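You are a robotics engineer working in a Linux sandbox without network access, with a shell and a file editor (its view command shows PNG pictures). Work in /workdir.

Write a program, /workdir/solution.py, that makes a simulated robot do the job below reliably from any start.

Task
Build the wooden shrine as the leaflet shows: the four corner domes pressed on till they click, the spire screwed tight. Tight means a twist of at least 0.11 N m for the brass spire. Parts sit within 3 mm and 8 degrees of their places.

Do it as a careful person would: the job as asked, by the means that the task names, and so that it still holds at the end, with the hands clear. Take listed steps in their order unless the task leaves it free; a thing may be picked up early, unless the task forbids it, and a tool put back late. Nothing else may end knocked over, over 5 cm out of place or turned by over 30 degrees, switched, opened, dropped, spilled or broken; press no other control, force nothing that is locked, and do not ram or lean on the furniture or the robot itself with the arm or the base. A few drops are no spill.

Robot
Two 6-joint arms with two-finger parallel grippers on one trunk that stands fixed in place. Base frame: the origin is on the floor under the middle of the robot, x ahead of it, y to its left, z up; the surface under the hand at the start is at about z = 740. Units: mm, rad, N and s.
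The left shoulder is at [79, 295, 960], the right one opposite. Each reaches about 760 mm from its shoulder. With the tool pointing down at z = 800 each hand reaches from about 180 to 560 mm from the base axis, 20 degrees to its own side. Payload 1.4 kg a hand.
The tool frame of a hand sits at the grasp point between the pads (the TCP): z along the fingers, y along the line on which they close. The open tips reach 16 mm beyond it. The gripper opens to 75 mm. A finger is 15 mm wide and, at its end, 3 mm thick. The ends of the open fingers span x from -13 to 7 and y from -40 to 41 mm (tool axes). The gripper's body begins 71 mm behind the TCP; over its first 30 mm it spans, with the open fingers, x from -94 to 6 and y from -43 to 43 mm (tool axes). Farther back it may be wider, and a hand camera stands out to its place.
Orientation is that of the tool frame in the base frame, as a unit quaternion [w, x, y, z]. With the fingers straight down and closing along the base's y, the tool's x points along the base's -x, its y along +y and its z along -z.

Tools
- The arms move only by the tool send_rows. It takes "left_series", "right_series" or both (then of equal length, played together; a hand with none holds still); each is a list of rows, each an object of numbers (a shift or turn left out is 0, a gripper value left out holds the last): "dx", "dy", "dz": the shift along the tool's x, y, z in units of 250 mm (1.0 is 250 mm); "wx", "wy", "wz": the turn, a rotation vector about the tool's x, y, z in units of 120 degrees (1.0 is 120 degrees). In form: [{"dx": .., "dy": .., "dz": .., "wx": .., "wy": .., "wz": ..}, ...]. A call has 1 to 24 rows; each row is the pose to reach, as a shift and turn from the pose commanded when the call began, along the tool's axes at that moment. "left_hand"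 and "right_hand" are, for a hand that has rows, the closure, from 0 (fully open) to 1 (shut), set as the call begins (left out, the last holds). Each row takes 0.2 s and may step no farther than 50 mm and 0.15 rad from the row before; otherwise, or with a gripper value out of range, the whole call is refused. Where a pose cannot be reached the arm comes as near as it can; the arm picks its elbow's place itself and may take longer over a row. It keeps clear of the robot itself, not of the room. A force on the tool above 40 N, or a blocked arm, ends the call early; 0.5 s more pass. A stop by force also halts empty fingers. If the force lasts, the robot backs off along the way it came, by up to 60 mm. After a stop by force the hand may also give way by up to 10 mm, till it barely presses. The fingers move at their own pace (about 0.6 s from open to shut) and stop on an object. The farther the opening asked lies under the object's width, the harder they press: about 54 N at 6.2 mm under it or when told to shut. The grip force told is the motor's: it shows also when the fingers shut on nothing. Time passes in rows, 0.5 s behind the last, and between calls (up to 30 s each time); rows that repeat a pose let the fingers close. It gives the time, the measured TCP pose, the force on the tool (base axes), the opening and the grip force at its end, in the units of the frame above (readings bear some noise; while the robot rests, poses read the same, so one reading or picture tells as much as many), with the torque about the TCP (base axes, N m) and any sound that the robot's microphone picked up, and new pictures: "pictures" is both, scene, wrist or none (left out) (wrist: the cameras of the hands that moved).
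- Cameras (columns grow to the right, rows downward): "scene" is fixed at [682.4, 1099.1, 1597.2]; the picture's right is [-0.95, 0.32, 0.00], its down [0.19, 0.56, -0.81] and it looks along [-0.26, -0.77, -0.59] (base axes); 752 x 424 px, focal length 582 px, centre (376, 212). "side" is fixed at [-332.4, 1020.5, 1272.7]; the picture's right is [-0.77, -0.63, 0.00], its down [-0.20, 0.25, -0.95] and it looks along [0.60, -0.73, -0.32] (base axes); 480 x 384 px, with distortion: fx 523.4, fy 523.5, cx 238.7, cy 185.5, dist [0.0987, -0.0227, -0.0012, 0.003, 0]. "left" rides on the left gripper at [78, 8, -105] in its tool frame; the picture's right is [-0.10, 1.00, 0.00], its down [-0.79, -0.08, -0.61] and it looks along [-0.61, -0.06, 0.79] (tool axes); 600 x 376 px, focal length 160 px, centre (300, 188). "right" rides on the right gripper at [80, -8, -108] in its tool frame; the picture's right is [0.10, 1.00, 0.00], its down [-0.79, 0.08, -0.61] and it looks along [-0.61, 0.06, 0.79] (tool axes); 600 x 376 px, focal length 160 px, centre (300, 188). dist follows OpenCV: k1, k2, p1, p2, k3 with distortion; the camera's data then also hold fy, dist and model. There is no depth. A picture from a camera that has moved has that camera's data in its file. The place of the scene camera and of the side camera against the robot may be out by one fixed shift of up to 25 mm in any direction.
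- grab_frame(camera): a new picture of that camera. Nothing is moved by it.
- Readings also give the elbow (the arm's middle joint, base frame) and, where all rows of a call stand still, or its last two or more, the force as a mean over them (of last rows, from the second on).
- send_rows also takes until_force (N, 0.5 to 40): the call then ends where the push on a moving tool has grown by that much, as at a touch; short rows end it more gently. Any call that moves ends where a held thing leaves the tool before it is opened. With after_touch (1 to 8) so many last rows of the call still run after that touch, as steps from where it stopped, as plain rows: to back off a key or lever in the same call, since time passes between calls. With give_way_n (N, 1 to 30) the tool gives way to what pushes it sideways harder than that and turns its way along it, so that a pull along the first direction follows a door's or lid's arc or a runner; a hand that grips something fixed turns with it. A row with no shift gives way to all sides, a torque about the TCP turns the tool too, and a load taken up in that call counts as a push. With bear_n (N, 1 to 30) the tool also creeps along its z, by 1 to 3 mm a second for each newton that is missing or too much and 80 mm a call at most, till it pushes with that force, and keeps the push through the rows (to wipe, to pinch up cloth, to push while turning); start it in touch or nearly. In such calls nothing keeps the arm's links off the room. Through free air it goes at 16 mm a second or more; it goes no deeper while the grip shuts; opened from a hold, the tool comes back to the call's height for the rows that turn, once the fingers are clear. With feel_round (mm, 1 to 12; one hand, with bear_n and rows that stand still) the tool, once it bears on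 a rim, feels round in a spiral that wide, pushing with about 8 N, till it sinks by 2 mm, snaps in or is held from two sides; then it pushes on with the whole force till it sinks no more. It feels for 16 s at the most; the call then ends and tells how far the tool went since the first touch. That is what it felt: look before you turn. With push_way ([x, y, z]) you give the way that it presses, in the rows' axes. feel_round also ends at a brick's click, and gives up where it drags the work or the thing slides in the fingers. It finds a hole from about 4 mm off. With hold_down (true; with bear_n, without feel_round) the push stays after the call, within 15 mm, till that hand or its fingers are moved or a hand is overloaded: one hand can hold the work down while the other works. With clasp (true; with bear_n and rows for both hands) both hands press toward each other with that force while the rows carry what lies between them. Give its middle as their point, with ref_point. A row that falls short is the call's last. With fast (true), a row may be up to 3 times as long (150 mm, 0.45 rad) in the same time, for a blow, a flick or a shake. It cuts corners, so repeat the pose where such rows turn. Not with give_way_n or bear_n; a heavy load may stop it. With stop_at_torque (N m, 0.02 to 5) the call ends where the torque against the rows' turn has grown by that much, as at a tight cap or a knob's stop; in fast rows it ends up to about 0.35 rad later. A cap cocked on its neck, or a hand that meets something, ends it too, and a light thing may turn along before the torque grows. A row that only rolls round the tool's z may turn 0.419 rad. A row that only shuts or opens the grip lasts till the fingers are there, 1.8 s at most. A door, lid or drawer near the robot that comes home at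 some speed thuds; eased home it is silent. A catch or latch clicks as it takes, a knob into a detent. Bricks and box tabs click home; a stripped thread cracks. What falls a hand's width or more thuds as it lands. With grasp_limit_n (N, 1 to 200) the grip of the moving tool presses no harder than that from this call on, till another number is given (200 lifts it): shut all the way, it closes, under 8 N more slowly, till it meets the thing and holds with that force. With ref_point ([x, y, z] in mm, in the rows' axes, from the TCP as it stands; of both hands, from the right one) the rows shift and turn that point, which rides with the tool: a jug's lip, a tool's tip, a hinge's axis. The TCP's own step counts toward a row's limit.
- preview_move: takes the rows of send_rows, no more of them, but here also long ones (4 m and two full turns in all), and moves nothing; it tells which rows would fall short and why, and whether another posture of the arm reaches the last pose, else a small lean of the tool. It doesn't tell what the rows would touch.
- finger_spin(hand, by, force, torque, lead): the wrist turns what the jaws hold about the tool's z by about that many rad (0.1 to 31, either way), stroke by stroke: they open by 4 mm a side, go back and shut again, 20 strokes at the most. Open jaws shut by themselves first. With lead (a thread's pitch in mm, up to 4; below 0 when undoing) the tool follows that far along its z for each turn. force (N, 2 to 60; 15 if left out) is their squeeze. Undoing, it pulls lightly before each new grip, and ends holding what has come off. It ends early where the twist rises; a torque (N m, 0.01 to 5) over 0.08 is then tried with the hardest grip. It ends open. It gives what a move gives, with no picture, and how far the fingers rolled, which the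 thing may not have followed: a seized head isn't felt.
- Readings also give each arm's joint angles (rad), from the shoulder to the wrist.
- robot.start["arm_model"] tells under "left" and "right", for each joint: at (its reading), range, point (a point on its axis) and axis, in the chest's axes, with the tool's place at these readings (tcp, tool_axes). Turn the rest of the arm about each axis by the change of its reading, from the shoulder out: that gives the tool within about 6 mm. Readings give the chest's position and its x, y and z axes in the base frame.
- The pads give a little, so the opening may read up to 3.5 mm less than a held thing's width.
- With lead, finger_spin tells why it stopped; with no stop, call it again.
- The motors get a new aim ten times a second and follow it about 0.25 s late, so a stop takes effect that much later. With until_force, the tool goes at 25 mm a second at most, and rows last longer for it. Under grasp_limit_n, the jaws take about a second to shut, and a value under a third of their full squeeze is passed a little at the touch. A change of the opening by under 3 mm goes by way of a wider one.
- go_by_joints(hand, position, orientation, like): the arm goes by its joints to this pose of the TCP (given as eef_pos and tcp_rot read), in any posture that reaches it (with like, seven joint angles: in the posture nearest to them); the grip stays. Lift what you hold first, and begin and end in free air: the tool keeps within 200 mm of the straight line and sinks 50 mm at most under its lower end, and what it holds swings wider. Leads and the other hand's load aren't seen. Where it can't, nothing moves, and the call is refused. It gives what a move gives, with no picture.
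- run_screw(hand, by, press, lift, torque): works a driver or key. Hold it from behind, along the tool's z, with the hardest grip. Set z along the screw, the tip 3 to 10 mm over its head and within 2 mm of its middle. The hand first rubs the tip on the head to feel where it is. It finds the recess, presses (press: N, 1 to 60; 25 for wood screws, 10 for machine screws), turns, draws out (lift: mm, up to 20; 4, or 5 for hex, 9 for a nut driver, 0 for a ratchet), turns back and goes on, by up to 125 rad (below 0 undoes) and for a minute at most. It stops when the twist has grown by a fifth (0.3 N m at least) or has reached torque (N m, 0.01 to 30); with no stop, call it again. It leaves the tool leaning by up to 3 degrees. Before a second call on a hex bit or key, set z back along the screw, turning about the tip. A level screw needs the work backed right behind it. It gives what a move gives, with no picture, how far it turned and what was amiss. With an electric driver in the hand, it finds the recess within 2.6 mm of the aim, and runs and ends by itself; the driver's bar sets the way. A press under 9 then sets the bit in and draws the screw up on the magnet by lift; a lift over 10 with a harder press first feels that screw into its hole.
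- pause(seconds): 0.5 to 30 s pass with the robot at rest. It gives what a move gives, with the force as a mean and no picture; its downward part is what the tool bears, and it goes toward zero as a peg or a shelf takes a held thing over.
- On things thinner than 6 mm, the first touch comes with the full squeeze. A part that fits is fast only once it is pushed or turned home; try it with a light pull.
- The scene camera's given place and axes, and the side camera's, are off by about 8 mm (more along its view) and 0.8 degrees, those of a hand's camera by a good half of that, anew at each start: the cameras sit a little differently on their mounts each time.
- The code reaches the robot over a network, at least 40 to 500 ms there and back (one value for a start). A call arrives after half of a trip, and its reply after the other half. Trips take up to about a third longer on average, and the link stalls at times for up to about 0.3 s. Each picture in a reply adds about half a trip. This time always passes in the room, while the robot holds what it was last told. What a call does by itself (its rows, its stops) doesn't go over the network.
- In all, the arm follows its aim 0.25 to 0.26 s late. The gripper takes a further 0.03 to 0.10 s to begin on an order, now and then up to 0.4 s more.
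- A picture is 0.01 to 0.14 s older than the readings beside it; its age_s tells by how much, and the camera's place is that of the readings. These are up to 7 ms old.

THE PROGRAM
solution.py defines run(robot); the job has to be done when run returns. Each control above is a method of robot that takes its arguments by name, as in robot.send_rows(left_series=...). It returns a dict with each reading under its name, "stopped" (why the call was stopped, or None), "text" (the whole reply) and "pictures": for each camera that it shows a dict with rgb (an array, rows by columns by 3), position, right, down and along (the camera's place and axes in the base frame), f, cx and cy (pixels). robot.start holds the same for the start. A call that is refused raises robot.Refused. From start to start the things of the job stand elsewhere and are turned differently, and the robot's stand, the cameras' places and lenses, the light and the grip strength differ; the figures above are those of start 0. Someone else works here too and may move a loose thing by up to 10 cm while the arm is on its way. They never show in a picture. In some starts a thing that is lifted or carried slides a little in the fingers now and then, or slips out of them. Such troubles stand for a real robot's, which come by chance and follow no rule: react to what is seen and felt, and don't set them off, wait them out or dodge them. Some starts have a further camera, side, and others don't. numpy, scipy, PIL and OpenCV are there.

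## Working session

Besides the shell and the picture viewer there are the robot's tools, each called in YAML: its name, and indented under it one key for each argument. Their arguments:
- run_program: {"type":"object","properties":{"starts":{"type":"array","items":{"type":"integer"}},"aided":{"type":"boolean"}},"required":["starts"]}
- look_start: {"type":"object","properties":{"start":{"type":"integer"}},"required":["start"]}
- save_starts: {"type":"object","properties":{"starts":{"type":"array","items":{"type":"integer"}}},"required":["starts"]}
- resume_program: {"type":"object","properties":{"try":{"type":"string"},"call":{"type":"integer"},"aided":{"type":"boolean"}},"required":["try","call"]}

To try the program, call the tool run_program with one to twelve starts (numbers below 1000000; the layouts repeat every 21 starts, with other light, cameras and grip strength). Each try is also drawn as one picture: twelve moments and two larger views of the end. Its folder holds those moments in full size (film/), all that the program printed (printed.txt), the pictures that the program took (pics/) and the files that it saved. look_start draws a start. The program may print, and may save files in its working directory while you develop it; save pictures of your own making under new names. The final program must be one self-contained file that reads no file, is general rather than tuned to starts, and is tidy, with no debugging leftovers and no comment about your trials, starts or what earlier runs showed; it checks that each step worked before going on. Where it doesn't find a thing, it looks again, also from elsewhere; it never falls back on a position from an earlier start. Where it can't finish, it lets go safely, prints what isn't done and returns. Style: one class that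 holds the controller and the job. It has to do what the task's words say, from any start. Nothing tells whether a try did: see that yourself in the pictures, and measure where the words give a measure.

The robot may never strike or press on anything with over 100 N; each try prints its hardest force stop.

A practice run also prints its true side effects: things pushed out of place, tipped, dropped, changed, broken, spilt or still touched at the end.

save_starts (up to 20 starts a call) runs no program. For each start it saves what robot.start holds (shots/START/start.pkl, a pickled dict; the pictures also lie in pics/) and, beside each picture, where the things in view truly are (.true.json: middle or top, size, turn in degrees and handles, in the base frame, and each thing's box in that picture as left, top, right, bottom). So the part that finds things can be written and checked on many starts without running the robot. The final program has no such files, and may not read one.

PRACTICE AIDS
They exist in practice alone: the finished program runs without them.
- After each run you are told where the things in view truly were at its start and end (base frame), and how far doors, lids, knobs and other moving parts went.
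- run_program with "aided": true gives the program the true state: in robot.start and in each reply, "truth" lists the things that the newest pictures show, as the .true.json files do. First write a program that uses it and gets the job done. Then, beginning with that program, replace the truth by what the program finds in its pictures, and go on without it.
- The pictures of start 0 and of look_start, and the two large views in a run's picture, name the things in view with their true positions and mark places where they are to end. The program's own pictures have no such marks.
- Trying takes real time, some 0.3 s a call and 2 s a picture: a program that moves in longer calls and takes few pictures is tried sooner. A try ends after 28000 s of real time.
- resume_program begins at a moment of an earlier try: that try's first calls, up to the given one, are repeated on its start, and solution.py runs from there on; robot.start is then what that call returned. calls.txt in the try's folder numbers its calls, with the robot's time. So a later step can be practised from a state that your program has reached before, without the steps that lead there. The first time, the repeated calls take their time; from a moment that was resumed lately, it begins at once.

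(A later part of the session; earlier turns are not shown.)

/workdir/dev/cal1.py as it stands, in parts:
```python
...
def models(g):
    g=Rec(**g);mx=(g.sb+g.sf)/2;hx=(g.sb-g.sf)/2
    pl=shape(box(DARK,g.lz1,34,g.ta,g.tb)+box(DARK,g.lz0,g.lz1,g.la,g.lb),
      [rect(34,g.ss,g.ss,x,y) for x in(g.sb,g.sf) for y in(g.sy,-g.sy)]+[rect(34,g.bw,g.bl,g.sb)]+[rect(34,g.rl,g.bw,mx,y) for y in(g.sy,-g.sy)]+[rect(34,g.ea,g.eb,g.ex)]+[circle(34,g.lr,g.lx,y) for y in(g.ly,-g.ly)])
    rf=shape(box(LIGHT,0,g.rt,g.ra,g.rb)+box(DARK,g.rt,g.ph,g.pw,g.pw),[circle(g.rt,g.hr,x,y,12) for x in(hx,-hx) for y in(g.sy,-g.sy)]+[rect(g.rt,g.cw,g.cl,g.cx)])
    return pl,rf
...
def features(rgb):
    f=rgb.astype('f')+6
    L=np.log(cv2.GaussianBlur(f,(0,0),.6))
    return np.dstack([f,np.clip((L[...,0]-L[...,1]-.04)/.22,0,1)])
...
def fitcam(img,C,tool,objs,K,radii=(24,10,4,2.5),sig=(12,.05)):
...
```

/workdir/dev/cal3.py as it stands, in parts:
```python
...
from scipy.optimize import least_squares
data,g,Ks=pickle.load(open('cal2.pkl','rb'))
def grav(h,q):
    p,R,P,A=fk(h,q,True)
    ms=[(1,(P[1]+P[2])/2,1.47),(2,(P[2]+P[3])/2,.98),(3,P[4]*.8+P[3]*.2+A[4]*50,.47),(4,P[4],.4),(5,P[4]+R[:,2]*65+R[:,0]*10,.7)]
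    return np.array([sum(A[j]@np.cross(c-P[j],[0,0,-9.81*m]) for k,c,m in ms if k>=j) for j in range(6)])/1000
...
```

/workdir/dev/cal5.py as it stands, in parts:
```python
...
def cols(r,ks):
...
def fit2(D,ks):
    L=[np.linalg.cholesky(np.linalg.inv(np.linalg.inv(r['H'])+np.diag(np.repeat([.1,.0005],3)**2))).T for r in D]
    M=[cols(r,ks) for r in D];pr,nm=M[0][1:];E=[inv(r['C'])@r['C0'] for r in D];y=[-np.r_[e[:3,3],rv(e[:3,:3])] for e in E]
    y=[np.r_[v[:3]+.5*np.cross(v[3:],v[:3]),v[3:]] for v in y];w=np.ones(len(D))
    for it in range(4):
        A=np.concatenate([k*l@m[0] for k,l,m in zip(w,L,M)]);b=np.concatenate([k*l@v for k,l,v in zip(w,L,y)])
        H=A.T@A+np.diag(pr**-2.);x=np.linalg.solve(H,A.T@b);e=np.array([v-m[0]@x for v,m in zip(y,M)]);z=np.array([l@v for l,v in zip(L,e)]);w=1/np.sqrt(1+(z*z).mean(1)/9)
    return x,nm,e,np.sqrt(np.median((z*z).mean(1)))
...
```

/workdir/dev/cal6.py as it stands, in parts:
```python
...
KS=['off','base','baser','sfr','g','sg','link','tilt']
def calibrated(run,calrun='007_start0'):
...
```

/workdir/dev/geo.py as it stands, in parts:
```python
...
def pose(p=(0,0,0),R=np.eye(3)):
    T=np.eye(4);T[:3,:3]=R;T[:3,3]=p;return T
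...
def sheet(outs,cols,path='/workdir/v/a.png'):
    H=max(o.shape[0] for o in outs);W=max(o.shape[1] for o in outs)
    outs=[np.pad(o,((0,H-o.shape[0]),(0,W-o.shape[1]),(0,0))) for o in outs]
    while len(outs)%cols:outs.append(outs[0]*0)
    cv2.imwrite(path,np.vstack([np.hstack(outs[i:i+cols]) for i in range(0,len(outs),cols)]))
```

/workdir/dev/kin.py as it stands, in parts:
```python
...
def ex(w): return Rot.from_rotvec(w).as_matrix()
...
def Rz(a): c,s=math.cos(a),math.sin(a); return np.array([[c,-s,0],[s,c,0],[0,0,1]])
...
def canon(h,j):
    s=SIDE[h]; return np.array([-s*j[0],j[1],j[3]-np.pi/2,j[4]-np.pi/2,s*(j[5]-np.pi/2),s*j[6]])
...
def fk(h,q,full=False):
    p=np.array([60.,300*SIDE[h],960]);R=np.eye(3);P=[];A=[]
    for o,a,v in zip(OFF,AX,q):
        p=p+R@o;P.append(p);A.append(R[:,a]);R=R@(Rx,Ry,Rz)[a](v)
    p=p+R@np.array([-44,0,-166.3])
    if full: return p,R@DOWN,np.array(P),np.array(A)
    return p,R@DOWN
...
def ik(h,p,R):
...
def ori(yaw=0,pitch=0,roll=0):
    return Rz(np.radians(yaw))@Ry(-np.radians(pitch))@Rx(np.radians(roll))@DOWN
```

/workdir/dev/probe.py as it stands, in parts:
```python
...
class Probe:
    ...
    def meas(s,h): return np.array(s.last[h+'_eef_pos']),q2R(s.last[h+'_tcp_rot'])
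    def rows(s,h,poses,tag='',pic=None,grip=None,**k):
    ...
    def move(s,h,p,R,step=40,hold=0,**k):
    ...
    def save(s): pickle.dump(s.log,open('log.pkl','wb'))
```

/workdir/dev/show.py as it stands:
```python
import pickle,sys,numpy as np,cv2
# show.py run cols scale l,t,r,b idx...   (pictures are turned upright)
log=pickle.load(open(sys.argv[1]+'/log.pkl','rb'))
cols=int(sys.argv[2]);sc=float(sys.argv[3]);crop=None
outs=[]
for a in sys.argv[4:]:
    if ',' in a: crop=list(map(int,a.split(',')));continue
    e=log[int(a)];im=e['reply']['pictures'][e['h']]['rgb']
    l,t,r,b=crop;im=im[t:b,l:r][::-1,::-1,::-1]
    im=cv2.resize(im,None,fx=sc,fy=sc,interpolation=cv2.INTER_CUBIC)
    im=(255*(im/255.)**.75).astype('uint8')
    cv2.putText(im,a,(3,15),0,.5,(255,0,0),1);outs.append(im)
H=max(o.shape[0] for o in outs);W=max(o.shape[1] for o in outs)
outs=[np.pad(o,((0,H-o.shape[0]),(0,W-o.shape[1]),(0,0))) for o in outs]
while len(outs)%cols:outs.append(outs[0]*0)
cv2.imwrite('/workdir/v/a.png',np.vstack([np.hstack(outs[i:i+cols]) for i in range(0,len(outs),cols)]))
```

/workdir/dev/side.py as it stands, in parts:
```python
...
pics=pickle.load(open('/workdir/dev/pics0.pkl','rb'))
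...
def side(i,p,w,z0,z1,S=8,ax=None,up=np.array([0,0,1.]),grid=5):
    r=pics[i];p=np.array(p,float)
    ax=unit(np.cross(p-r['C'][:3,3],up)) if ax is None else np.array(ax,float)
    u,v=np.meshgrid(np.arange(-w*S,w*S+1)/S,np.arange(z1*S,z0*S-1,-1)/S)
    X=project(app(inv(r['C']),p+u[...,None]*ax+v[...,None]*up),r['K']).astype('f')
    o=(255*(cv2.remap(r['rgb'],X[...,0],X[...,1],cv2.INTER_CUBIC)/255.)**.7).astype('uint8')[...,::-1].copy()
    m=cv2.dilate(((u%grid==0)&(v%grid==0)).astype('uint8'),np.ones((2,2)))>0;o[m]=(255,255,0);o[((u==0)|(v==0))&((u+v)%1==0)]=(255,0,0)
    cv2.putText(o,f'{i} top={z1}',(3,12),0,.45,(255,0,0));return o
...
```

View /workdir/v/a.png

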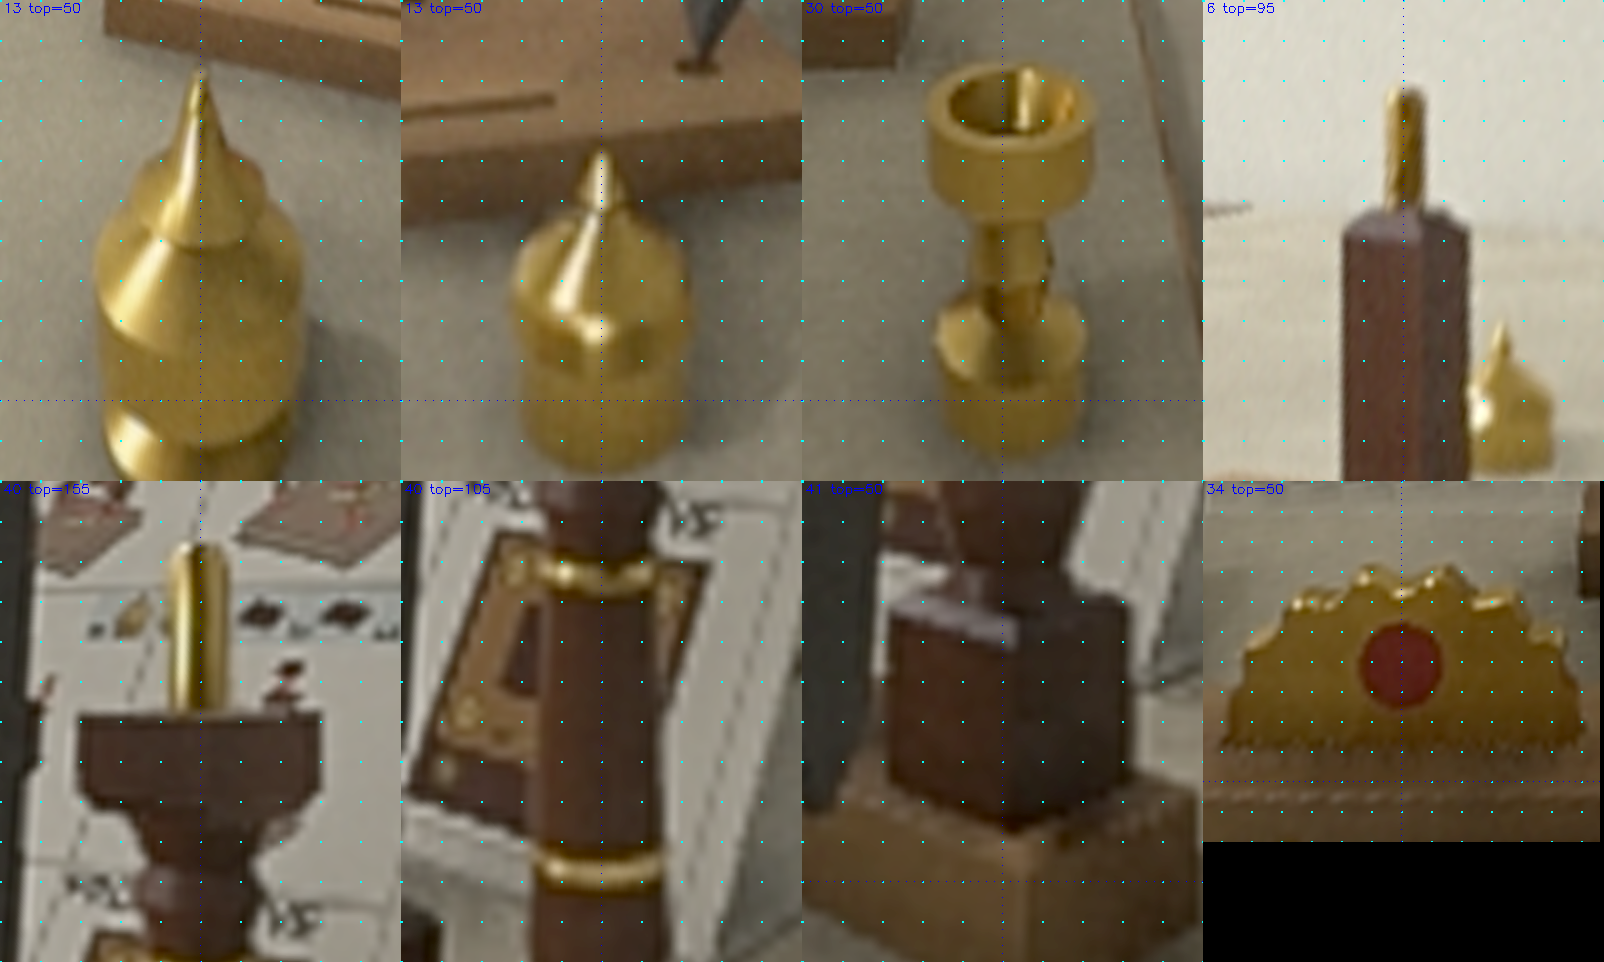

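```bash
cd /workdir; cat > solution.py <<'E'
import sys; sys.path.insert(0,'/workdir/dev')
from probe import *
def run(robot):
    P=Probe(robot);h='left'
    try:
        p0=np.array([500,60,830.]);R=ori(-30,20)
        P.move(h,p0,R,hold=1,pic='wrist',tag='a')
        for k in range(3):
            P.rows(h,[(p0,R)]*10,tag='wait')
        rad=Rz(np.radians(-30))
        for ax in range(3):
            for d in [1,2,3,4,5,6,5,4,3,2,1,0,-1,-2,-3,0]:
                P.move(h,p0+rad[:,ax]*d,R,hold=1,tag=f'step{ax}',pic='wrist' if ax==1 else None)
        q0=ik(h,p0,R);rng=np.random.default_rng(0)
        for k in range(16):
            P.move(h,p0+rng.uniform(-15,15,3),R,tag='away')
            amp=np.array([1,1,-1,1,1,1])*.016
            if k<8: L=[fk(h,q0+amp*(-1)**i*(1-i/12)) for i in range(13)]
            else: L=[fk(h,q0+amp*(-1)**(i//2)*(1-(i//2)/11)) for i in range(24)]
            P.rows(h,L,tag='dither',pic='wrist' if k%2 else None)
    finally: P.save()
E
```

```text
(no output)
```

run_program:
  starts: [0]
  aided: true

```text
start 0: the program ran to its end; ended at 139 s after 84 calls; force stops 0; side effects: none; picture: runs/008_start0/film.png
truly, at the start (base frame, mm): shrine plinth middle [479.0, 40.0, 766.0], turned -90.0 degrees; red shrine seat middle [318.0, 36.0, 762.0], turned -103.0 degrees; fretted back screen middle [495.0, -260.0, 808.0], turned -90.0 degrees; side railing middle [420.0, -151.0, 776.0], turned -90.0 degrees; small shrine lamp middle [597.0, -429.0, 758.0], turned -32.0 degrees; side railing middle [420.0, -259.0, 776.0], turned -90.0 degrees; small shrine lamp middle [326.0, -333.0, 767.0], turned 8.0 degrees; shrine pillar middle [575.0, -177.0, 827.0], turned -90.0 degrees; shrine pillar middle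 [575.0, -229.0, 827.0], turned -90.0 degrees; shrine pillar middle [575.0, -281.0, 827.0], turned -90.0 degrees; shrine pillar middle [575.0, -333.0, 827.0], turned -90.0 degrees; shrine roof middle [520.0, 245.0, 791.0], turned -90.0 degrees; large tower tier middle [374.0, 415.0, 759.0], turned -98.0 degrees; middle tower tier middle [533.0, 448.0, 757.0], turned 25.0 degrees; small tower tier middle [443.0, 432.0, 759.0], turned 99.0 degrees; brass arch crest middle [495.0, -135.0, 772.0], turned -90.0 degrees
truly, at the end (base frame, mm): shrine plinth middle [479.0, 40.0, 766.0], turned -90.0 degrees; red shrine seat middle [318.0, 36.0, 762.0], turned -103.0 degrees; fretted back screen middle [495.0, -260.0, 808.0], turned -90.0 degrees; side railing middle [420.0, -151.0, 776.0], turned -90.0 degrees; small shrine lamp middle [597.0, -429.0, 758.0], turned -32.0 degrees; side railing middle [420.0, -259.0, 776.0], turned -90.0 degrees; small shrine lamp middle [326.0, -333.0, 767.0], turned 8.0 degrees; shrine pillar middle [575.0, -177.0, 827.0], turned -90.0 degrees; shrine pillar middle [575.0, -229.0, 827.0], turned -90.0 degrees; shrine pillar middle [575.0, -281.0, 827.0], turned -90.0 degrees; shrine pillar middle [575.0, -333.0, 827.0], turned -90.0 degrees; shrine roof middle [520.0, 245.0, 791.0], turned -90.0 degrees; large tower tier middle [374.0, 415.0, 759.0], turned -98.0 degrees; middle tower tier middle [533.0, 448.0, 757.0], turned 25.0 degrees; small tower tier middle [443.0, 432.0, 759.0], turned 99.0 degrees; brass arch crest middle [495.0, -135.0, 772.0], turned -90.0 degrees
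```

```bash
cd /workdir/dev; cat > an1.py <<'E'
from cal6 import *
run=sys.argv[1]
log=pickle.load(open(f'../runs/{run}/log.pkl','rb'));pics=calibrated(run)
M=models(g);objs=[(M[0],pose([478.8,40,749])),(M[1],pose([520,245,749]))];rad=Rz(np.radians(-30));p0=np.array([500,60,830.])
np.set_printoptions(precision=1)
for i,e in enumerate(log[1:],1):
    if e['tag']=='away':continue
    h=e['h'];r=e['reply'];q=canon(h,r[h+'_joint angles']);s=''
    if i in pics:
        p=pics[i];C=fitcam(features(p['rgb']),p['C'],inv(p['C0'])@p['Tt'],objs,p['K'],(4,2.5,2.5))[0]
        if i==1:X=inv(C)@p['Tt']
        s=(rad.T@((C@X)[:3,3]-p['Tt'][:3,3])).round(2).tolist()
    print(e['tag'],rad.T@(e['cmd'][0]-p0),rad.T@(r[h+'_eef_pos']-p0),((q-ik(h,*e['cmd']))*1000).round().astype(int),s)
E
python3 an1.py 008_start0 | tr -s ' '
```

```text
a [0. 0. 0.] [-0.5 3.1 4.1] [ 7 -10 -2 8 0 1] [-0.0, -0.0, -0.0]
wait [0. 0. 0.] [-0.3 3.2 3.9] [ 7 -8 0 6 0 1] 
wait [0. 0. 0.] [-0.3 3.1 3.8] [ 7 -8 0 6 0 1] 
wait [0. 0. 0.] [-0.4 3. 3.7] [ 7 -8 0 6 0 1] 
step0 [ 1. -0. 0.] [-0.4 2.5 3. ] [ 7 -11 6 2 0 0] 
step0 [2. 0. 0.] [0.6 2.3 1.9] [ 5 -9 9 -1 0 0] 
step0 [ 3. -0. 0.] [2.2 2.6 1.6] [ 5 -9 10 -3 0 0] 
step0 [ 4. -0. 0.] [3.6 1.5 1.2] [ 3 -5 6 -4 0 0] 
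step0 [5. 0. 0.] [3.6 1.5 1.2] [ 3 -10 12 -7 0 0] 
step0 [ 6. -0. 0.] [6.5 2. 1.8] [ 5 -3 0 0 -2 0] 
step0 [5. 0. 0.] [6.6 0.8 1.9] [ 2 -1 -9 4 0 2] 
step0 [ 4. -0. 0.] [6.3 1. 1.9] [ 3 4 -15 7 0 0] 
step0 [ 3. -0. 0.] [ 2.7 1.1 -2.7] [ 2 8 -5 4 0 0] 
step0 [2. 0. 0.] [ 1.1 0.7 -3.7] [ 2 10 -5 4 0 0] 
step0 [ 1. -0. 0.] [ 0.3 0.5 -2.8] [ 2 8 -8 6 0 2] 
step0 [0. 0. 0.] [-0.6 0.8 -3.4] [ 2 12 -9 8 0 1] 
step0 [-1. 0. 0.] [-1.7 0.7 -3.9] [ 2 14 -10 7 0 1] 
step0 [-2. -0. 0.] [-2.9 0.9 -4. ] [ 1 13 -8 8 0 1] 
step0 [-3. 0. 0.] [-4. 0.5 -3.6] [ 1 12 -9 7 0 1] 
step0 [0. 0. 0.] [-0.8 0.6 0.1] [ 2 -1 2 3 0 1] 
step1 [-0. 1. 0.] [-0.8 0.6 0.1] [ 0 -1 2 3 0 2] [0.02, -0.47, 0.11]
step1 [0. 2. 0.] [-0.6 1.7 -0.1] [ 0 -1 1 3 1 4] [-0.07, -1.55, 0.31]
step1 [0. 3. 0.] [-0.6 1.7 0.1] [-2 -1 3 2 2 6] [-0.08, -1.54, 0.12]
step1 [-0. 4. 0.] [-0.6 3.1 0.4] [-2 -1 3 2 1 3] [-0.03, -2.48, -0.24]
step1 [-0. 5. 0.] [-0.7 3.6 0.6] [-2 -1 1 2 1 5] [0.07, -2.6, -0.13]
step1 [0. 6. 0.] [-0.7 3.6 0.7] [-4 -2 2 2 2 7] [0.07, -2.57, -0.19]
step1 [-0. 5. 0.] [-0.6 3.7 0.7] [-2 -1 1 2 1 5] [0.0, -2.59, -0.19]
step1 [-0. 4. 0.] [-0.6 3.5 0.7] [ 0 -1 1 2 1 3] [0.03, -2.32, -0.17]
step1 [0. 3. 0.] [-0.3 2.8 0.9] [ 0 -1 -1 2 2 1] [-0.05, -1.66, -0.14]
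step1 [0. 2. 0.] [0.4 2.2 1.6] [ 0 -1 -4 4 1 -1] [0.05, -1.08, 0.0]
step1 [-0. 1. 0.] [0.3 1.5 1.6] [ 1 -1 -5 6 0 -1] [0.1, -0.45, 0.18]
step1 [0. 0. 0.] [0.3 1.1 1.6] [ 3 -1 -5 6 0 -2] [0.13, -0.27, 0.19]
step1 [ 0. -1. 0.] [ 0.6 -0.5 1.6] [ 2 -1 -5 6 -1 -1] [-0.13, -0.24, 0.14]
step1 [-0. -2. 0.] [ 0.5 -0.9 1.9] [ 2 0 -7 8 -2 -3] [-0.1, -0.27, 0.14]
step1 [-0. -3. 0.] [ 0.3 -1.2 1.9] [ 4 0 -7 8 -2 -5] [0.06, -0.23, 0.14]
step1 [0. 0. 0.] [ 0.5 -0.2 2.1] [ 0 -1 -7 8 0 1] [-0.02, -1.23, -0.04]
step2 [0. 0. 1.] [ 1.2 -0.3 3. ] [ 0 1 -10 7 0 1] 
step2 [0. 0. 2.] [1.3 0. 3. ] [ 0 3 -8 4 0 1] 
step2 [0. 0. 3.] [ 1.2 -0. 3. ] [ 0 4 -6 0 0 1] 
step2 [0. 0. 4.] [0.5 0.1 3. ] [ 0 5 -4 0 0 1] 
step2 [0. 0. 5.] [-0. 0.2 3.2] [ 2 6 -4 1 0 1] 
step2 [0. 0. 6.] [-0.8 1.2 3. ] [ 3 7 -1 1 0 1] 
step2 [0. 0. 5.] [-0.1 0.3 3.5] [ 2 6 -6 4 0 1] 
step2 [0. 0. 4.] [-0.1 0. 3.1] [ 2 5 -6 5 0 1] 
step2 [0. 0. 3.] [-0.2 0.2 3. ] [ 2 4 -6 8 0 1] 
step2 [0. 0. 2.] [0.5 1.2 3.3] [ 3 2 -8 9 0 1] 
step2 [0. 0. 1.] [ 0.9 -0.1 2.7] [ 2 1 -10 8 0 1] 
step2 [0. 0. 0.] [0.5 0.6 1.3] [ 2 0 -9 8 0 1] 
step2 [ 0. 0. -1.] [ 0.5 -0.1 1.6] [ 0 -1 -9 11 0 1] 
step2 [ 0. 0. -2.] [1. 0.1 1.6] [ 2 -2 -11 10 0 1] 
step2 [ 0. 0. -3.] [1.1 0.1 0.4] [ 0 -1 -9 8 0 1] 
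step2 [0. 0. 0.] [0.4 0.2 0.5] [ 0 0 -5 3 0 1] 
dither [ 0. -0. -0.] [ 0.2 -0.6 0.4] [ 0 0 -5 4 0 0] 
dither [ 0. -0. -0.] [-0.1 -0.5 -1. ] [ 0 4 -5 4 -2 3] [0.02, -1.36, -0.23]
dither [ 0. -0. -0.] [ 0.5 -1.2 0.8] [-2 0 -5 4 -2 1] 
dither [ 0. -0. -0.] [0.1 0.9 0.3] [ 3 2 -5 4 -3 0] [-0.07, -1.59, -0.52]
dither [ 0. -0. -0.] [ 0.3 -0.4 0.7] [ 0 0 -5 4 -2 3] 
dither [ 0. -0. -0.] [-1.8 0.2 -2.5] [ 2 2 4 1 -2 0] [-0.1, -0.86, 0.16]
dither [ 0. -0. -0.] [1.6 0.4 1. ] [ 2 4 -14 8 -2 0] 
dither [ 0. -0. -0.] [0.2 0.5 1.4] [ 2 -3 -2 3 -2 0] [-0.37, -3.01, -0.51]
dither [ 0. -0. -0.] [ 0.2 -0.4 -0.8] [ 2 5 -7 4 -3 3] 
dither [ 0. -0. -0.] [ 0.2 -0.3 -0.2] [ 0 5 -9 8 0 1] [0.04, -2.17, -0.15]
dither [ 0. -0. -0.] [ 0.7 -0.2 -1.6] [ 2 5 -5 1 -2 1] 
dither [ 0. -0. -0.] [-0.2 0.2 -0.8] [ 2 2 -2 1 -3 0] [0.12, -2.4, -0.63]
dither [ 0. -0. -0.] [ 0.9 -0.9 0. ] [ 0 4 -7 4 -3 1] 
dither [ 0. -0. -0.] [-0.3 -0.4 -1.1] [ 0 5 -7 4 -2 0] [0.22, -1.8, -0.21]
dither [ 0. -0. -0.] [-1. -0.1 -1.8] [ 2 -1 7 -6 -2 0] 
dither [ 0. -0. -0.] [-0.2 -0. -1.5] [ 2 5 -3 3 -2 1] [-0.0, -1.73, -0.31]
```

```bash
cd /workdir/dev; cat > tmp.py <<'E'
from side import *
from cal6 import *
X={h:fit2([r for r in data if r['cam']==('007_start0',h)],KS)[0] for h in SIDE}
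pickle.dump(X,open('X0.pkl','wb'))
def true(h,Tt):
    q=ik(h,Tt[:3,3],Tt[:3,:3]);r=dict(h=h,C=Tt,q=q,g=grav(h,q),qc=q,qp=None)
    d=cols(r,KS)[0][:,6:]@X[h][6:];return Tt@pose(d[:3],ex(d[3:]))
ids=sorted(pics)[-2:];outs=[]
for i,ax in zip(ids,(0,1)):
    rp=pics[i]['reply'];T=true('left',pose(rp['left_eef_pos'],q2R(rp['left_tcp_rot'])))
    outs.append(side(i,T[:3,3]+(T[:3,1]*-39 if ax==0 else 0),125,-25,200,3,ax=T[:3,ax],up=-T[:3,2],grid=10))
sheet(outs,2)
E
python3 tmp.py
```

```text
(no output)
```

View /workdir/v/a.png

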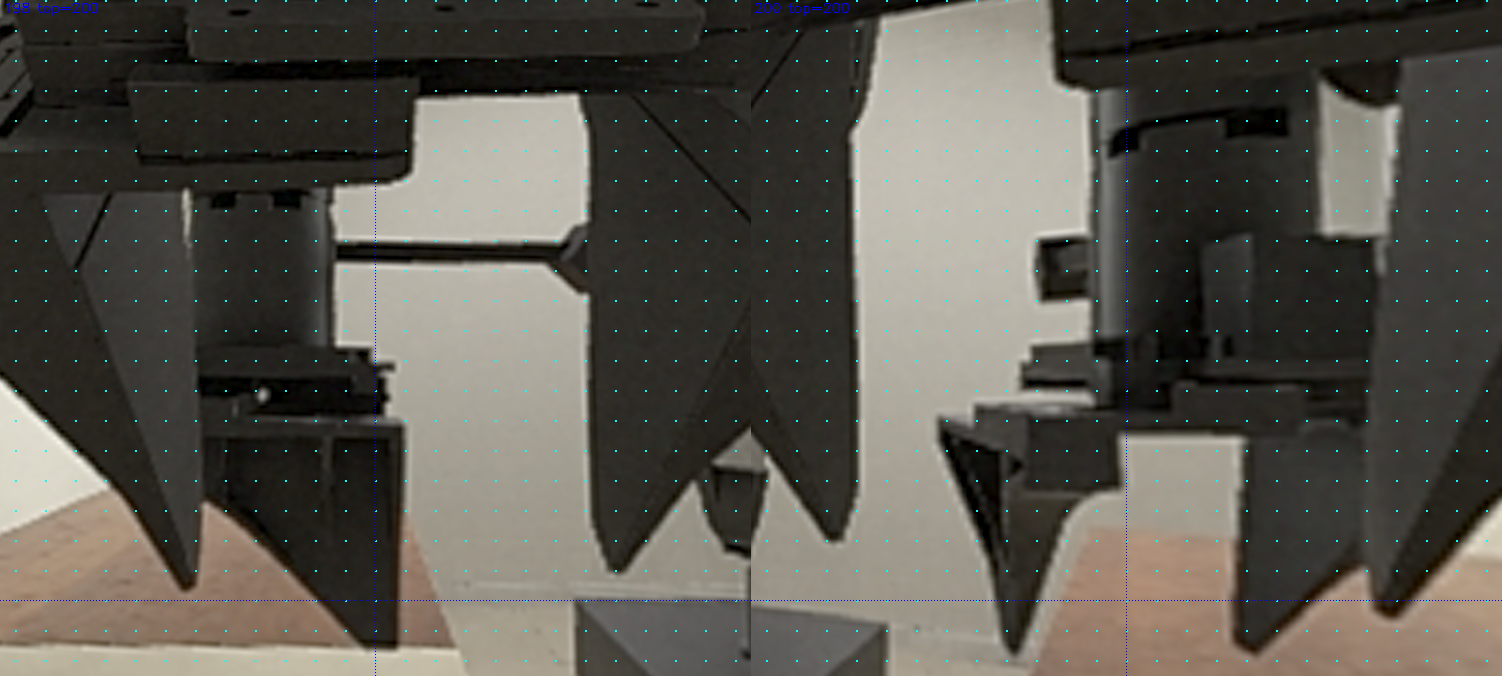

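```bash
cd /workdir/dev; cat > an2.py <<'E'
from cal4 import *
for run in('007_start0','007_start1','007_start12'):
  log=pickle.load(open(f'../runs/{run}/log.pkl','rb'))
  for h in SIDE:
    T=[];D=[];G=[];S=[]
    for e0,e in zip(log[1:],log[2:]):
        if e['h']!=h or e0['h']!=h:continue
        r=e['reply'];q=canon(h,r[h+'_joint angles']);p,R,P,A=fk(h,q,True);qc=ik(h,*e['cmd'])
        T.append(np.cross(A,p-P)@r[h+'_contact_force']/1000+A@r[h+'_torque']);D.append(q-qc);G.append(grav(h,q));S.append(np.sign(qc-ik(h,*e0['cmd'])))
    T,D,G,S=map(np.array,(T,D,G,S));o=[]
    for j in range(6):
        A=np.c_[D[:,j],G[:,j]];x=np.linalg.lstsq(A,T[:,j])[0];B=np.c_[S[:,j],np.ones(len(S))];y=np.linalg.lstsq(B,D[:,j]*1000)[0]
        o.append([x[0],x[1],np.std(T[:,j]-A@x),*y,np.std(D[:,j]*1000-B@y)])
    print(run,h,*[f'{n}{v}' for n,v in zip(('kp','g','res','fric','bias','sd'),np.array(o).T)])
E
python3 an2.py | tr -s ' '
```

```text
007_start0 left kp[ 7.1 -11.56 28.18 -12.28 4.65 2.59] g[ 0. 0. 0. -0.03 0.05 0.3 ] res[0.25 0.35 0.73 0.57 0.1 0.08] fric[-1.01 -6.07 -5.05 -3.67 -3.26 -3.16] bias[-0.63 1.25 -0.05 0.7 -0.65 0.8 ] sd[2.85 4.29 8.11 5.71 2.42 2.43]
007_start0 right kp[19.57 -2.14 7.88 7.33 7.13 2.02] g[ 0. 0.01 0.02 0.08 -0.23 0.49] res[0.34 0.54 0.95 0.78 0.1 0.11] fric[-1.38 -4.9 -0.7 -2.51 -2.96 -3.28] bias[-0.52 0.89 -1.05 1.78 -0.52 -0.5 ] sd[ 2.01 6.56 11.43 6.08 2.98 2.84]
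007_start1 left kp[ 20.76 -5.36 13.41 -12.9 -3.2 3.56] g[ 0. 0. -0. -0.02 0.18 -0.32] res[0.4 0.47 0.85 0.67 0.14 0.08] fric[-1.52 -7.09 -4.37 -5.21 -4.35 -4.88] bias[-0.48 0.6 2.09 -1.31 1.11 -0.52] sd[ 2.48 5.74 14.06 8.77 3.06 3.39]
007_start1 right kp[ 0.89 -12.98 35.29 1.49 -1.13 3.36] g[ 0. -0. -0.04 -0.16 0.11 -0.52] res[0.25 0.34 0.66 0.58 0.1 0.09] fric[-1.05 -6.29 -2.91 -2.48 -3.91 -3.69] bias[-0.82 -2.29 3.22 -0.19 2.14 -1.04] sd[3.48 3.48 7.86 5.93 2.54 3.29]
007_start12 left kp[ 29.88 -17.39 30.85 -24.41 3.69 3.44] g[ 0. 0.01 -0. -0.05 0.09 0.65] res[0.33 0.43 0.83 0.68 0.13 0.1 ] fric[-2.59 -6.53 -3.57 -3.87 -3.97 -4.97] bias[ 1.27 0.72 -1.3 2.14 -1.96 -0.43] sd[2.75 5.58 9.19 6.05 3.27 3.51]
007_start12 right kp[ 31.04 -13.59 35.25 39.21 -0.16 3.77] g[ 0. 0.01 -0. -0.22 0.17 -0.18] res[0.29 0.35 0.85 0.67 0.13 0.11] fric[-2.42 -5.65 -4.04 -2.69 -4.44 -4.3 ] bias[ 0.5 -0.94 -0.18 1.03 0.09 -0.64] sd[2.49 4.12 5.66 4.41 2.65 3.3 ]
```

```bash
cd /workdir/dev; cat > exp.py <<'E'
from probe import *
from cal5 import cols,grav,pose,inv,unit
KS=['off','base','baser','sfr','g','sg','link','tilt']
X=pickle.load(open('/workdir/dev/X0.pkl','rb'))
np.set_printoptions(precision=1,suppress=True,linewidth=160)
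def true(h,Tt):
    q=ik(h,Tt[:3,3],Tt[:3,:3]);r=dict(h=h,C=Tt,q=q,g=grav(h,q),qc=q,qp=None)
    d=cols(r,KS)[0][:,6:]@X[h][6:];return Tt@pose(d[:3],ex(d[3:]))
def toread(h,T):
    A=T.copy()
    for k in range(4):A=A@inv(true(h,A))@T
    return A
class Exp(Probe):
    def now(s,h):return true(h,pose(*s.meas(h)))
    def go(s,h,p,R,say=None,**k):
        A=toread(h,pose(p,R));r=s.move(h,A[:3,3],A[:3,:3],**k)
        if say:s.say(h,say,p)
        return r
    def say(s,h,t,p=(0,0,0)):
        r=s.last;std=('clock','left_','right_','chest','pictures','truth','left joints','right joints')
        print(len(s.log)-1,t,s.now(h)[:3,3]-p,'F',r[h+'_contact_force'],'o',r[h+'_opening'],'t',r['clock'],*[l for l in r['text'].split('\n') if not l.startswith(std)])
    def shift(s,h,d,**k):
        return s.move(h,s.cmd[h][0]+d,s.cmd[h][1],**k)
    def servo(s,h,p,R,n=3,**k):
        s.go(h,p,R,**k)
        for i in range(n):
            e=np.array(p)-s.now(h)[:3,3]
            if np.abs(e).max()<.7:break
            s.shift(h,e*.8)
    def grip(s,h,w,**k):return s.rows(h,[s.cmd[h]]*4,grip=w,**k)
    def pic(s,h,tag=''):return s.rows(h,[s.cmd[h]],pic='wrist',tag=tag)
E
sed -i "s#open('cal2.pkl'#open('/workdir/dev/cal2.pkl'#" cal3.py
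cat > ../solution.py <<'E'
import sys; sys.path.insert(0,'/workdir/dev')
from exp import *
def run(robot):
    P=Exp(robot);h='right'
    try:
        p=np.array([350,-200,765.]);R=ori(20,0)
        P.go(h,p+[0,0,10],R,grip=0)
        for z in(2,-2,-6,-10,-14,-20): P.go(h,p+[0,0,z],R,hold=2);P.say(h,f'push{z}',p)
        P.rows(h,[P.cmd[h]]*15);P.say(h,'wait',p)
        P.go(h,p+[0,0,10],R);P.say(h,'up',p)
        P.shift(h,[0,0,-30],step=3,until_force=4);P.say(h,'until',p)
        P.shift(h,[0,0,10]);P.say(h,'up10',p)
        P.rows(h,[P.cmd[h]]*10,bear_n=5);P.say(h,'bear',p)
        P.rows(h,[P.cmd[h]]*3);P.say(h,'wait',p)
        P.shift(h,[0,0,10]);P.say(h,'up10',p);P.cmd[h]=P.meas(h)
        P.go(h,[400,-177,940],ori(0,20),grip=45)
        P.go('left',[330,150,900],ori(-90,40))
        R=ori(0,25);p=np.array([575,-177,874.])
        P.go(h,p+[0,0,50],R);P.servo(h,p,R);P.grip(h,0,pic='wrist');P.say(h,'pillar',p)
        P.go(h,p+[0,0,60],R,pic='wrist')
        P.go(h,[330,120,1020],ori(45,60));P.pic('left');P.say(h,'show')
        p=np.array([448,-18,874+783-761.])
        P.go(h,p+[0,0,30],R)
        for off in([0,0],[2,0],[0,-2],[-2,2]):
            P.servo(h,p+[*off,10],R);P.pic(h);P.say(h,'above',p)
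            P.rows(h,[P.cmd[h]]*5,bear_n=8,feel_round=4,pic='wrist');P.say(h,'felt',p);P.cmd[h]=P.meas(h)
            P.go(h,p+[0,0,20],R)
        P.go(h,[575,-177,934],R);P.servo(h,[575,-177,884],R);P.rows(h,[P.cmd[h]]*5,bear_n=8,feel_round=4,pic='wrist');P.say(h,'felt',[575,-177,874]);P.cmd[h]=P.meas(h)
        P.grip(h,45);P.shift(h,[0,0,60]);P.go(h,[420,-200,920],ori(90,0),grip=30)
        R=ori(90,0);p=np.array([420,-259,796.])
        P.go(h,p+[0,0,40],R);P.servo(h,p,R);P.grip(h,0,pic='wrist');P.say(h,'rail',p)
        P.go(h,p+[0,0,100],R,pic='wrist')
        P.go('left',[330,30,860],ori(-90,40))
        P.go(h,[330,-20,900],R);P.pic('left');P.say(h,'show')
        R=ori(0,0)
        P.go(h,[330,0,900],R);P.pic('left');P.say(h,'show')
        P.go('left',[330,200,950],ori(-60,30))
        p=np.array([495,-18,796+783-760.]);R=ori(0,22)
        P.go(h,[400,-100,900],R)
    finally: P.save()
E
```

```text
(no output)
```

run_program:
  starts: [0]
  aided: true

```text
start 0: the program ran to its end; ended at 169 s after 75 calls; force stops 0; side effects: none; picture: runs/009_start0/film.png
truly, at the start (base frame, mm): shrine plinth middle [479.0, 40.0, 766.0], turned -90.0 degrees; red shrine seat middle [318.0, 36.0, 762.0], turned -103.0 degrees; fretted back screen middle [495.0, -260.0, 808.0], turned -90.0 degrees; side railing middle [420.0, -151.0, 776.0], turned -90.0 degrees; small shrine lamp middle [597.0, -429.0, 758.0], turned -32.0 degrees; side railing middle [420.0, -259.0, 776.0], turned -90.0 degrees; small shrine lamp middle [326.0, -333.0, 767.0], turned 8.0 degrees; shrine pillar middle [575.0, -177.0, 827.0], turned -90.0 degrees; shrine pillar middle [575.0, -229.0, 827.0], turned -90.0 degrees; shrine pillar middle [575.0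, -281.0, 827.0], turned -90.0 degrees; shrine pillar middle [575.0, -333.0, 827.0], turned -90.0 degrees; shrine roof middle [520.0, 245.0, 791.0], turned -90.0 degrees; large tower tier middle [374.0, 415.0, 759.0], turned -98.0 degrees; middle tower tier middle [533.0, 448.0, 757.0], turned 25.0 degrees; small tower tier middle [443.0, 432.0, 759.0], turned 99.0 degrees; brass arch crest middle [495.0, -135.0, 772.0], turned -90.0 degrees
truly, at the end (base frame, mm): shrine plinth middle [543.0, -26.0, 768.0], turned -98.0 degrees; red shrine seat middle [296.0, 44.0, 762.0], turned -106.0 degrees; fretted back screen middle [464.0, -262.0, 808.0], turned -93.0 degrees; side railing middle [388.0, -148.0, 776.0], turned -93.0 degrees; small shrine lamp middle [597.0, -429.0, 758.0], turned -32.0 degrees; side railing middle [383.0, -256.0, 776.0], turned -93.0 degrees; small shrine lamp middle [286.0, -325.0, 767.0], turned 5.0 degrees; shrine pillar middle [566.0, -155.0, 759.0], turned 81.0 degrees; shrine pillar middle [489.0, -300.0, 760.0], turned -6.0 degrees; shrine pillar middle [537.0, -286.0, 827.0], turned -93.0 degrees; shrine pillar middle [534.0, -337.0, 827.0], turned -92.0 degrees; shrine roof middle [508.0, 242.0, 791.0], turned -93.0 degrees; large tower tier middle [370.0, 419.0, 759.0], turned -101.0 degrees; middle tower tier middle [531.0, 446.0, 757.0], turned 22.0 degrees; small tower tier middle [440.0, 433.0, 759.0], turned 96.0 degrees; brass arch crest middle [464.0, -136.0, 772.0], turned -93.0 degrees
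2 push2 [1.6 2.5 4.5] F [-0.6, -0.3, 0.2] o 0.0 t 3.6
3 push-2 [1.1 1.7 0.8] F [0.0, 0.4, 0.7] o 0.0 t 4.8
4 push-6 [ 2.   1.8 -1.4] F [-0.1, -0.4, 2.1] o 0.0 t 5.9
5 push-10 [ 2.1  1.5 -1.7] F [-0.9, 1.0, 5.0] o 0.0 t 7.1
6 push-14 [ 1.8  1.9 -2.1] F [-0.9, 0.3, 8.4] o 0.0 t 8.3
7 push-20 [ 1.8  1.8 -2.6] F [-2.1, -0.3, 13.1] o 0.0 t 9.5
8 wait [ 1.8  1.8 -2.6] F [-0.9, -0.5, 13.0] o 0.0 t 13.1
9 up [-3.9 -0.6  5.9] F [2.1, 0.9, -3.2] o 0.0 t 13.8
 STOP stopped in row 3 (right hand): the force on the tool changed by as much as was asked; the commanded pose now lies on the row's line, as far along as the tool got
10 until [-2.6  0.4  5.4] F [-0.9, -0.4, 0.7] o 0.0 t 14.9 stopped in row 3 (right hand): the force on the tool changed by as much as was asked; the commanded pose now lies on the row's line, as far along as the tool got
11 up10 [-2.4 -0.7 12.3] F [-0.4, 0.5, -2.1] o 0.0 t 15.7
12 bear [ 1.3  1.  -1.8] F [-2.5, -1.1, 4.5] o 0.0 t 18.3
13 wait [ 1.3  1.  -1.8] F [-1.1, -1.6, 6.7] o 0.0 t 19.5
14 up10 [ 0.3  0.5 -0.4] F [4.8, 1.5, -1.8] o 0.0 t 20.2
22 pillar [ 0.8 -0.6  0.7] F [2.1, 1.4, 2.0] o 21.0 t 31.6
25 show [ 341.1  103.  1007.5] F [2.8, -1.5, -1.5] o 21.0 t 36.0
30 above [ 0.2  0.4 10.4] F [0.1, 0.6, 1.3] o 21.0 t 41.3
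31 felt [ 2.1  1.5 -7.2] F [-6.3, -6.0, 10.3] o 21.0 t 60.5 the right tool went since the first touch: [-0.4, -1.3, -1.0]
37 above [-12.1  -8.8  -0.1] F [-1.0, -1.5, -4.7] o 21.0 t 65.2
38 felt [-12.  -11.5  -5.6] F [-4.7, -2.9, 9.6] o 21.0 t 83.9 the right tool went since the first touch: [-0.6, -2.1, -0.8]
44 above [2.9 0.1 0.5] F [-2.7, -3.2, -3.7] o 21.0 t 88.6
45 felt [ 5.4  0.5 -6.8] F [-4.9, -2.9, 10.0] o 21.0 t 108.0 the right tool went since the first touch: [0.5, 0.1, -1.1]
51 above [-4.   3.2 -2. ] F [0.3, 0.0, -4.9] o 21.0 t 112.8
52 felt [-2.4  2.1 -6.6] F [-10.3, -6.4, 8.7] o 21.0 t 132.0 the right tool went since the first touch: [0.5, -1.2, -1.5]
59 felt [ 54.1  26.7 -30.2] F [-2.7, 5.2, 7.6] o 23.4 t 146.5 the right tool went since the first touch: [54.9, 12.4, -33.0]
unreachable right [ 629.4 -149.6  909.4] None -1
67 rail [-0.9  0.5 -4.7] F [-0.2, -0.6, -1.4] o 0.0 t 157.3
71 show [ 362.4 -138.2  850.5] F [-1.6, -1.2, 0.2] o 0.0 t 162.3
73 show [ 361.  -118.6  842.2] F [0.3, -0.7, -0.1] o 0.0 t 166.1
```

```bash
cd /workdir; python3 dev/show.py runs/009_start0 3 2.2 180,30,420,230 22 23 25 30 31 38
```

```text
(no output)
```

View /workdir/v/a.png

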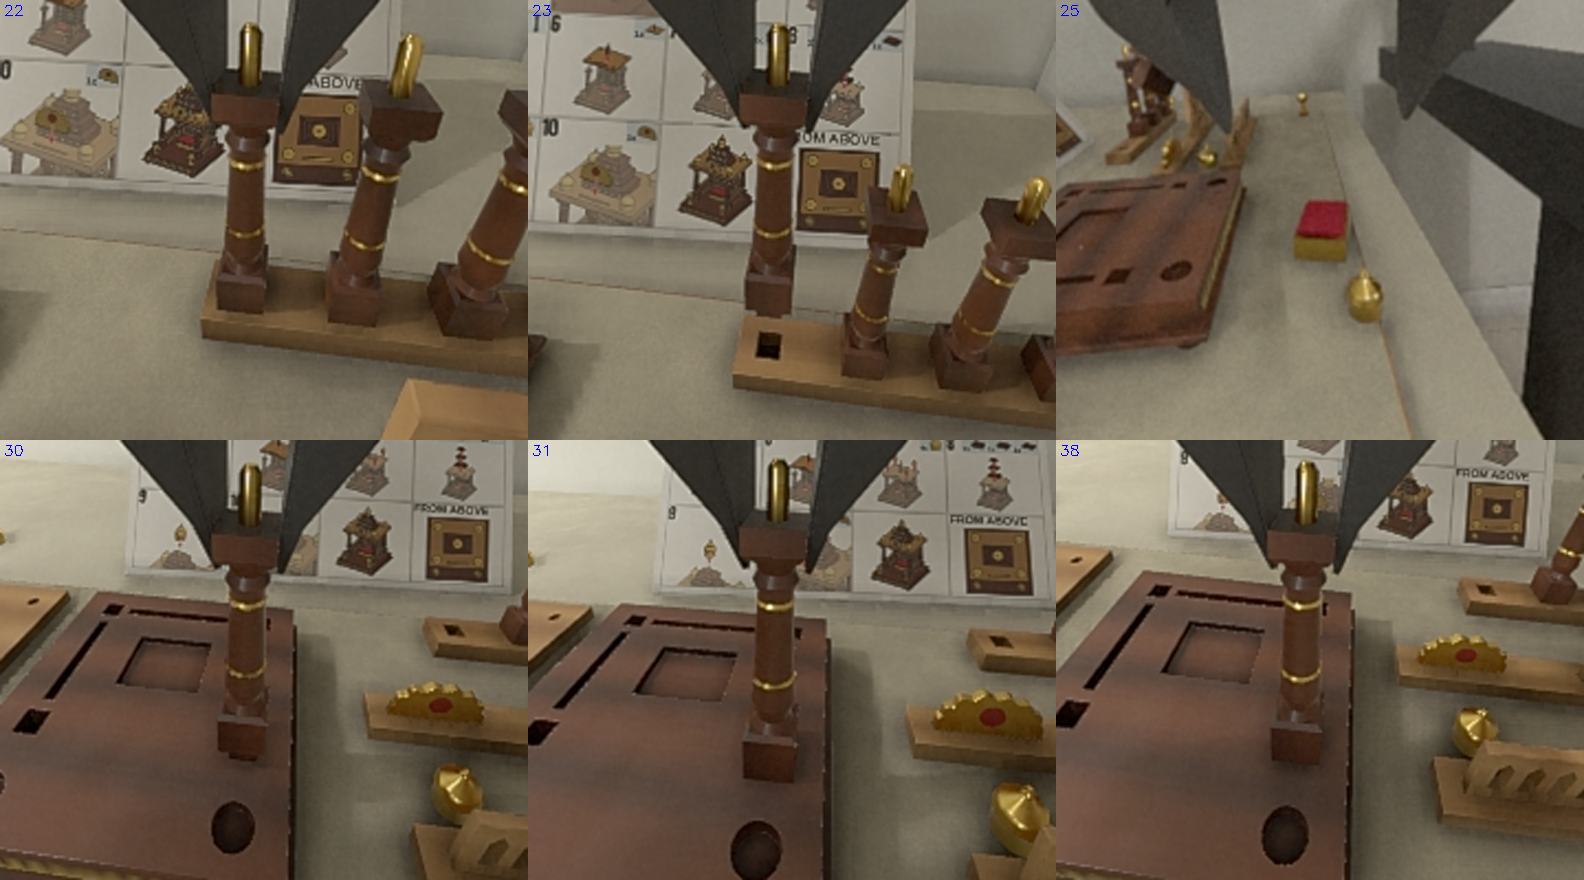

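```bash
cd /workdir/dev; cat > tmp.py <<'E'
from cal4 import *
log=pickle.load(open(f'../runs/009_start0/log.pkl','rb'));h='right'
for e in log[3:9]:
    r=e['reply'];q=canon(h,r[h+'_joint angles']);p,R,P,A=fk(h,q,True);qc=ik(h,*e['cmd'])
    print(np.cross(A,p-P)@r[h+'_contact_force']/1000+A@r[h+'_torque'],(q-qc)*1000,r[h+'_torque'])
E
python3 tmp.py
cat > ../solution.py <<'E'
import sys; sys.path.insert(0,'/workdir/dev')
from exp import *
def run(robot):
    P=Exp(robot)
    def pick(h,p,R,w,lift=50):
        p=np.array(p,float)
        P.go(h,p+[0,0,lift],R,grip=w);P.servo(h,p,R);P.grip(h,0,pic='wrist');P.say(h,'grip',p);P.go(h,p+[0,0,lift],R,pic='wrist')
    def back(h,p,R,w,rim,lift=50,off=(0,0)):
        p=np.array(p,float)
        P.go(h,p+[0,0,lift],R);P.servo(h,p+[*off,rim+3],R)
        c,Rc=P.cmd[h]
        P.rows(h,[(c+[0,0,-z],Rc) for z in(3,6,9,12)]);P.say(h,'down',p)
        if P.now(h)[2,3]-p[2]>rim-2 and rim>2:
            P.rows(h,[(c+[(1+i*.25)*np.cos(i*1.1),(1+i*.25)*np.sin(i*1.1),-12],Rc) for i in range(22)]+[(c+[0,0,-12],Rc)]);P.say(h,'wig',p)
        P.rows(h,[(c+[0,0,-rim-10],Rc)]*2);P.say(h,'home',p)
        P.rows(h,[(c+[0,0,-rim-3],Rc)]*2)
        P.grip(h,w);P.go(h,p+[0,0,lift],R)
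    try:
        print(robot.preview_move(left_series=[dict(dx=.1)])['text'])
        h='right';o='left'
        P.go(o,[330,170,900],ori(-80,70))
        R=ori(0,25);p=[575,-177,874.]
        P.go(h,[400,-177,950],R);pick(h,p,R,45,70);P.go(h,[330,70,1000],ori(50,25));P.pic(o);P.say(h,'show pillar');P.go(h,[500,-100,980],R);back(h,p,R,45,8,70,(1.5,0))
        R=ori(90,0);p=[420,-259,796.]
        P.go(h,[420,-200,940],R);pick(h,p,R,30);P.go(h,[330,40,900],ori(0,0));P.pic(o);P.say(h,'show rail');P.go(h,[330,40,900],ori(90,0));P.pic(o);back(h,p,R,30,8,50,(1.5,0))
        p=[495,-135,790.]
        P.go(h,[420,-135,880],R);R=ori(-75,0);R=ori(-90,0);P.go(h,[420,-135,880],ori(0,0));P.go(h,[495,-135,880],R);pick(h,p,R,30);P.go(h,[400,-100,900],R);P.go(h,[330,40,890],ori(0,0));P.pic(o);P.say(h,'show crest');P.go(h,[330,40,890],ori(90,0));P.pic(o);P.go(h,[400,-100,900],ori(0,0));P.go(h,[400,-100,900],R);back(h,p,R,30,6,50,(1.5,0))
        P.go(h,[330,-170,900],ori(0,20));P.go(h,[330,-170,900],ori(80,70),grip=75)
        h,o=o,h
        P.go(h,[330,200,900],ori(0,0))
        for n,p,R,w in(('dome',[414.7,217.4,749+20],ori(0,0),40),('spire',[385.7,271.4,749+24],ori(0,0),45),('tier',[443,432,749+19],ori(9,0),70),('seat',[318,36,749+21],ori(-13,0),70)):
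            pick(h,p,R,w);P.go(h,[330,-40,880],ori(-50,0));P.pic(o);P.say(h,'show '+n);P.go(h,[330,-90,900],ori(-70,70));P.pic(o);P.go(h,[330,100,900],ori(-20,0));back(h,p,R,w,0)
        p=[520,245,749+50];R=ori(0,20)
        P.go(h,[400,245,900],R);pick(h,p,R,40,70);P.go(h,[330,0,940],ori(-50,20));P.pic(o);P.say(h,'show roof');P.go(h,[330,-40,950],ori(-70,80));P.pic(o);P.pic(h)
    finally: P.save()
E
```

```text
[ 0.12 -0.18 -0.11  0.04  0.08 -0.02] [ 4.36 -7.59 -4.68  5.04 -0.64 -6.98] [0.0, 0.05, 0.0]
[-0.08 -0.58 -0.22  0.12 -0.11  0.04] [  2.26 -11.43  -7.28  11.48  -0.63  -4.92] [-0.05, -0.03, 0.03]
[ 0.38 -1.35 -0.51  0.3   0.21 -0.07] [  2.17 -22.42  -9.64  22.83  -0.63  -4.85] [-0.01, 0.0, -0.01]
[ 0.17 -2.22 -0.84  0.55  0.1  -0.05] [  2.07 -31.55  -9.76  36.08  -0.62  -4.79] [-0.04, 0.05, -0.01]
[ 0.14 -3.36 -1.01  1.    0.07 -0.02] [  1.93 -48.53 -12.48  53.76  -0.61  -4.69] [-0.04, 0.01, 0.01]
[-0.08 -3.5  -1.39  0.78 -0.04 -0.04] [  1.93 -48.53 -12.48  53.76  -0.61  -4.69] [-0.06, 0.05, -0.03]
```

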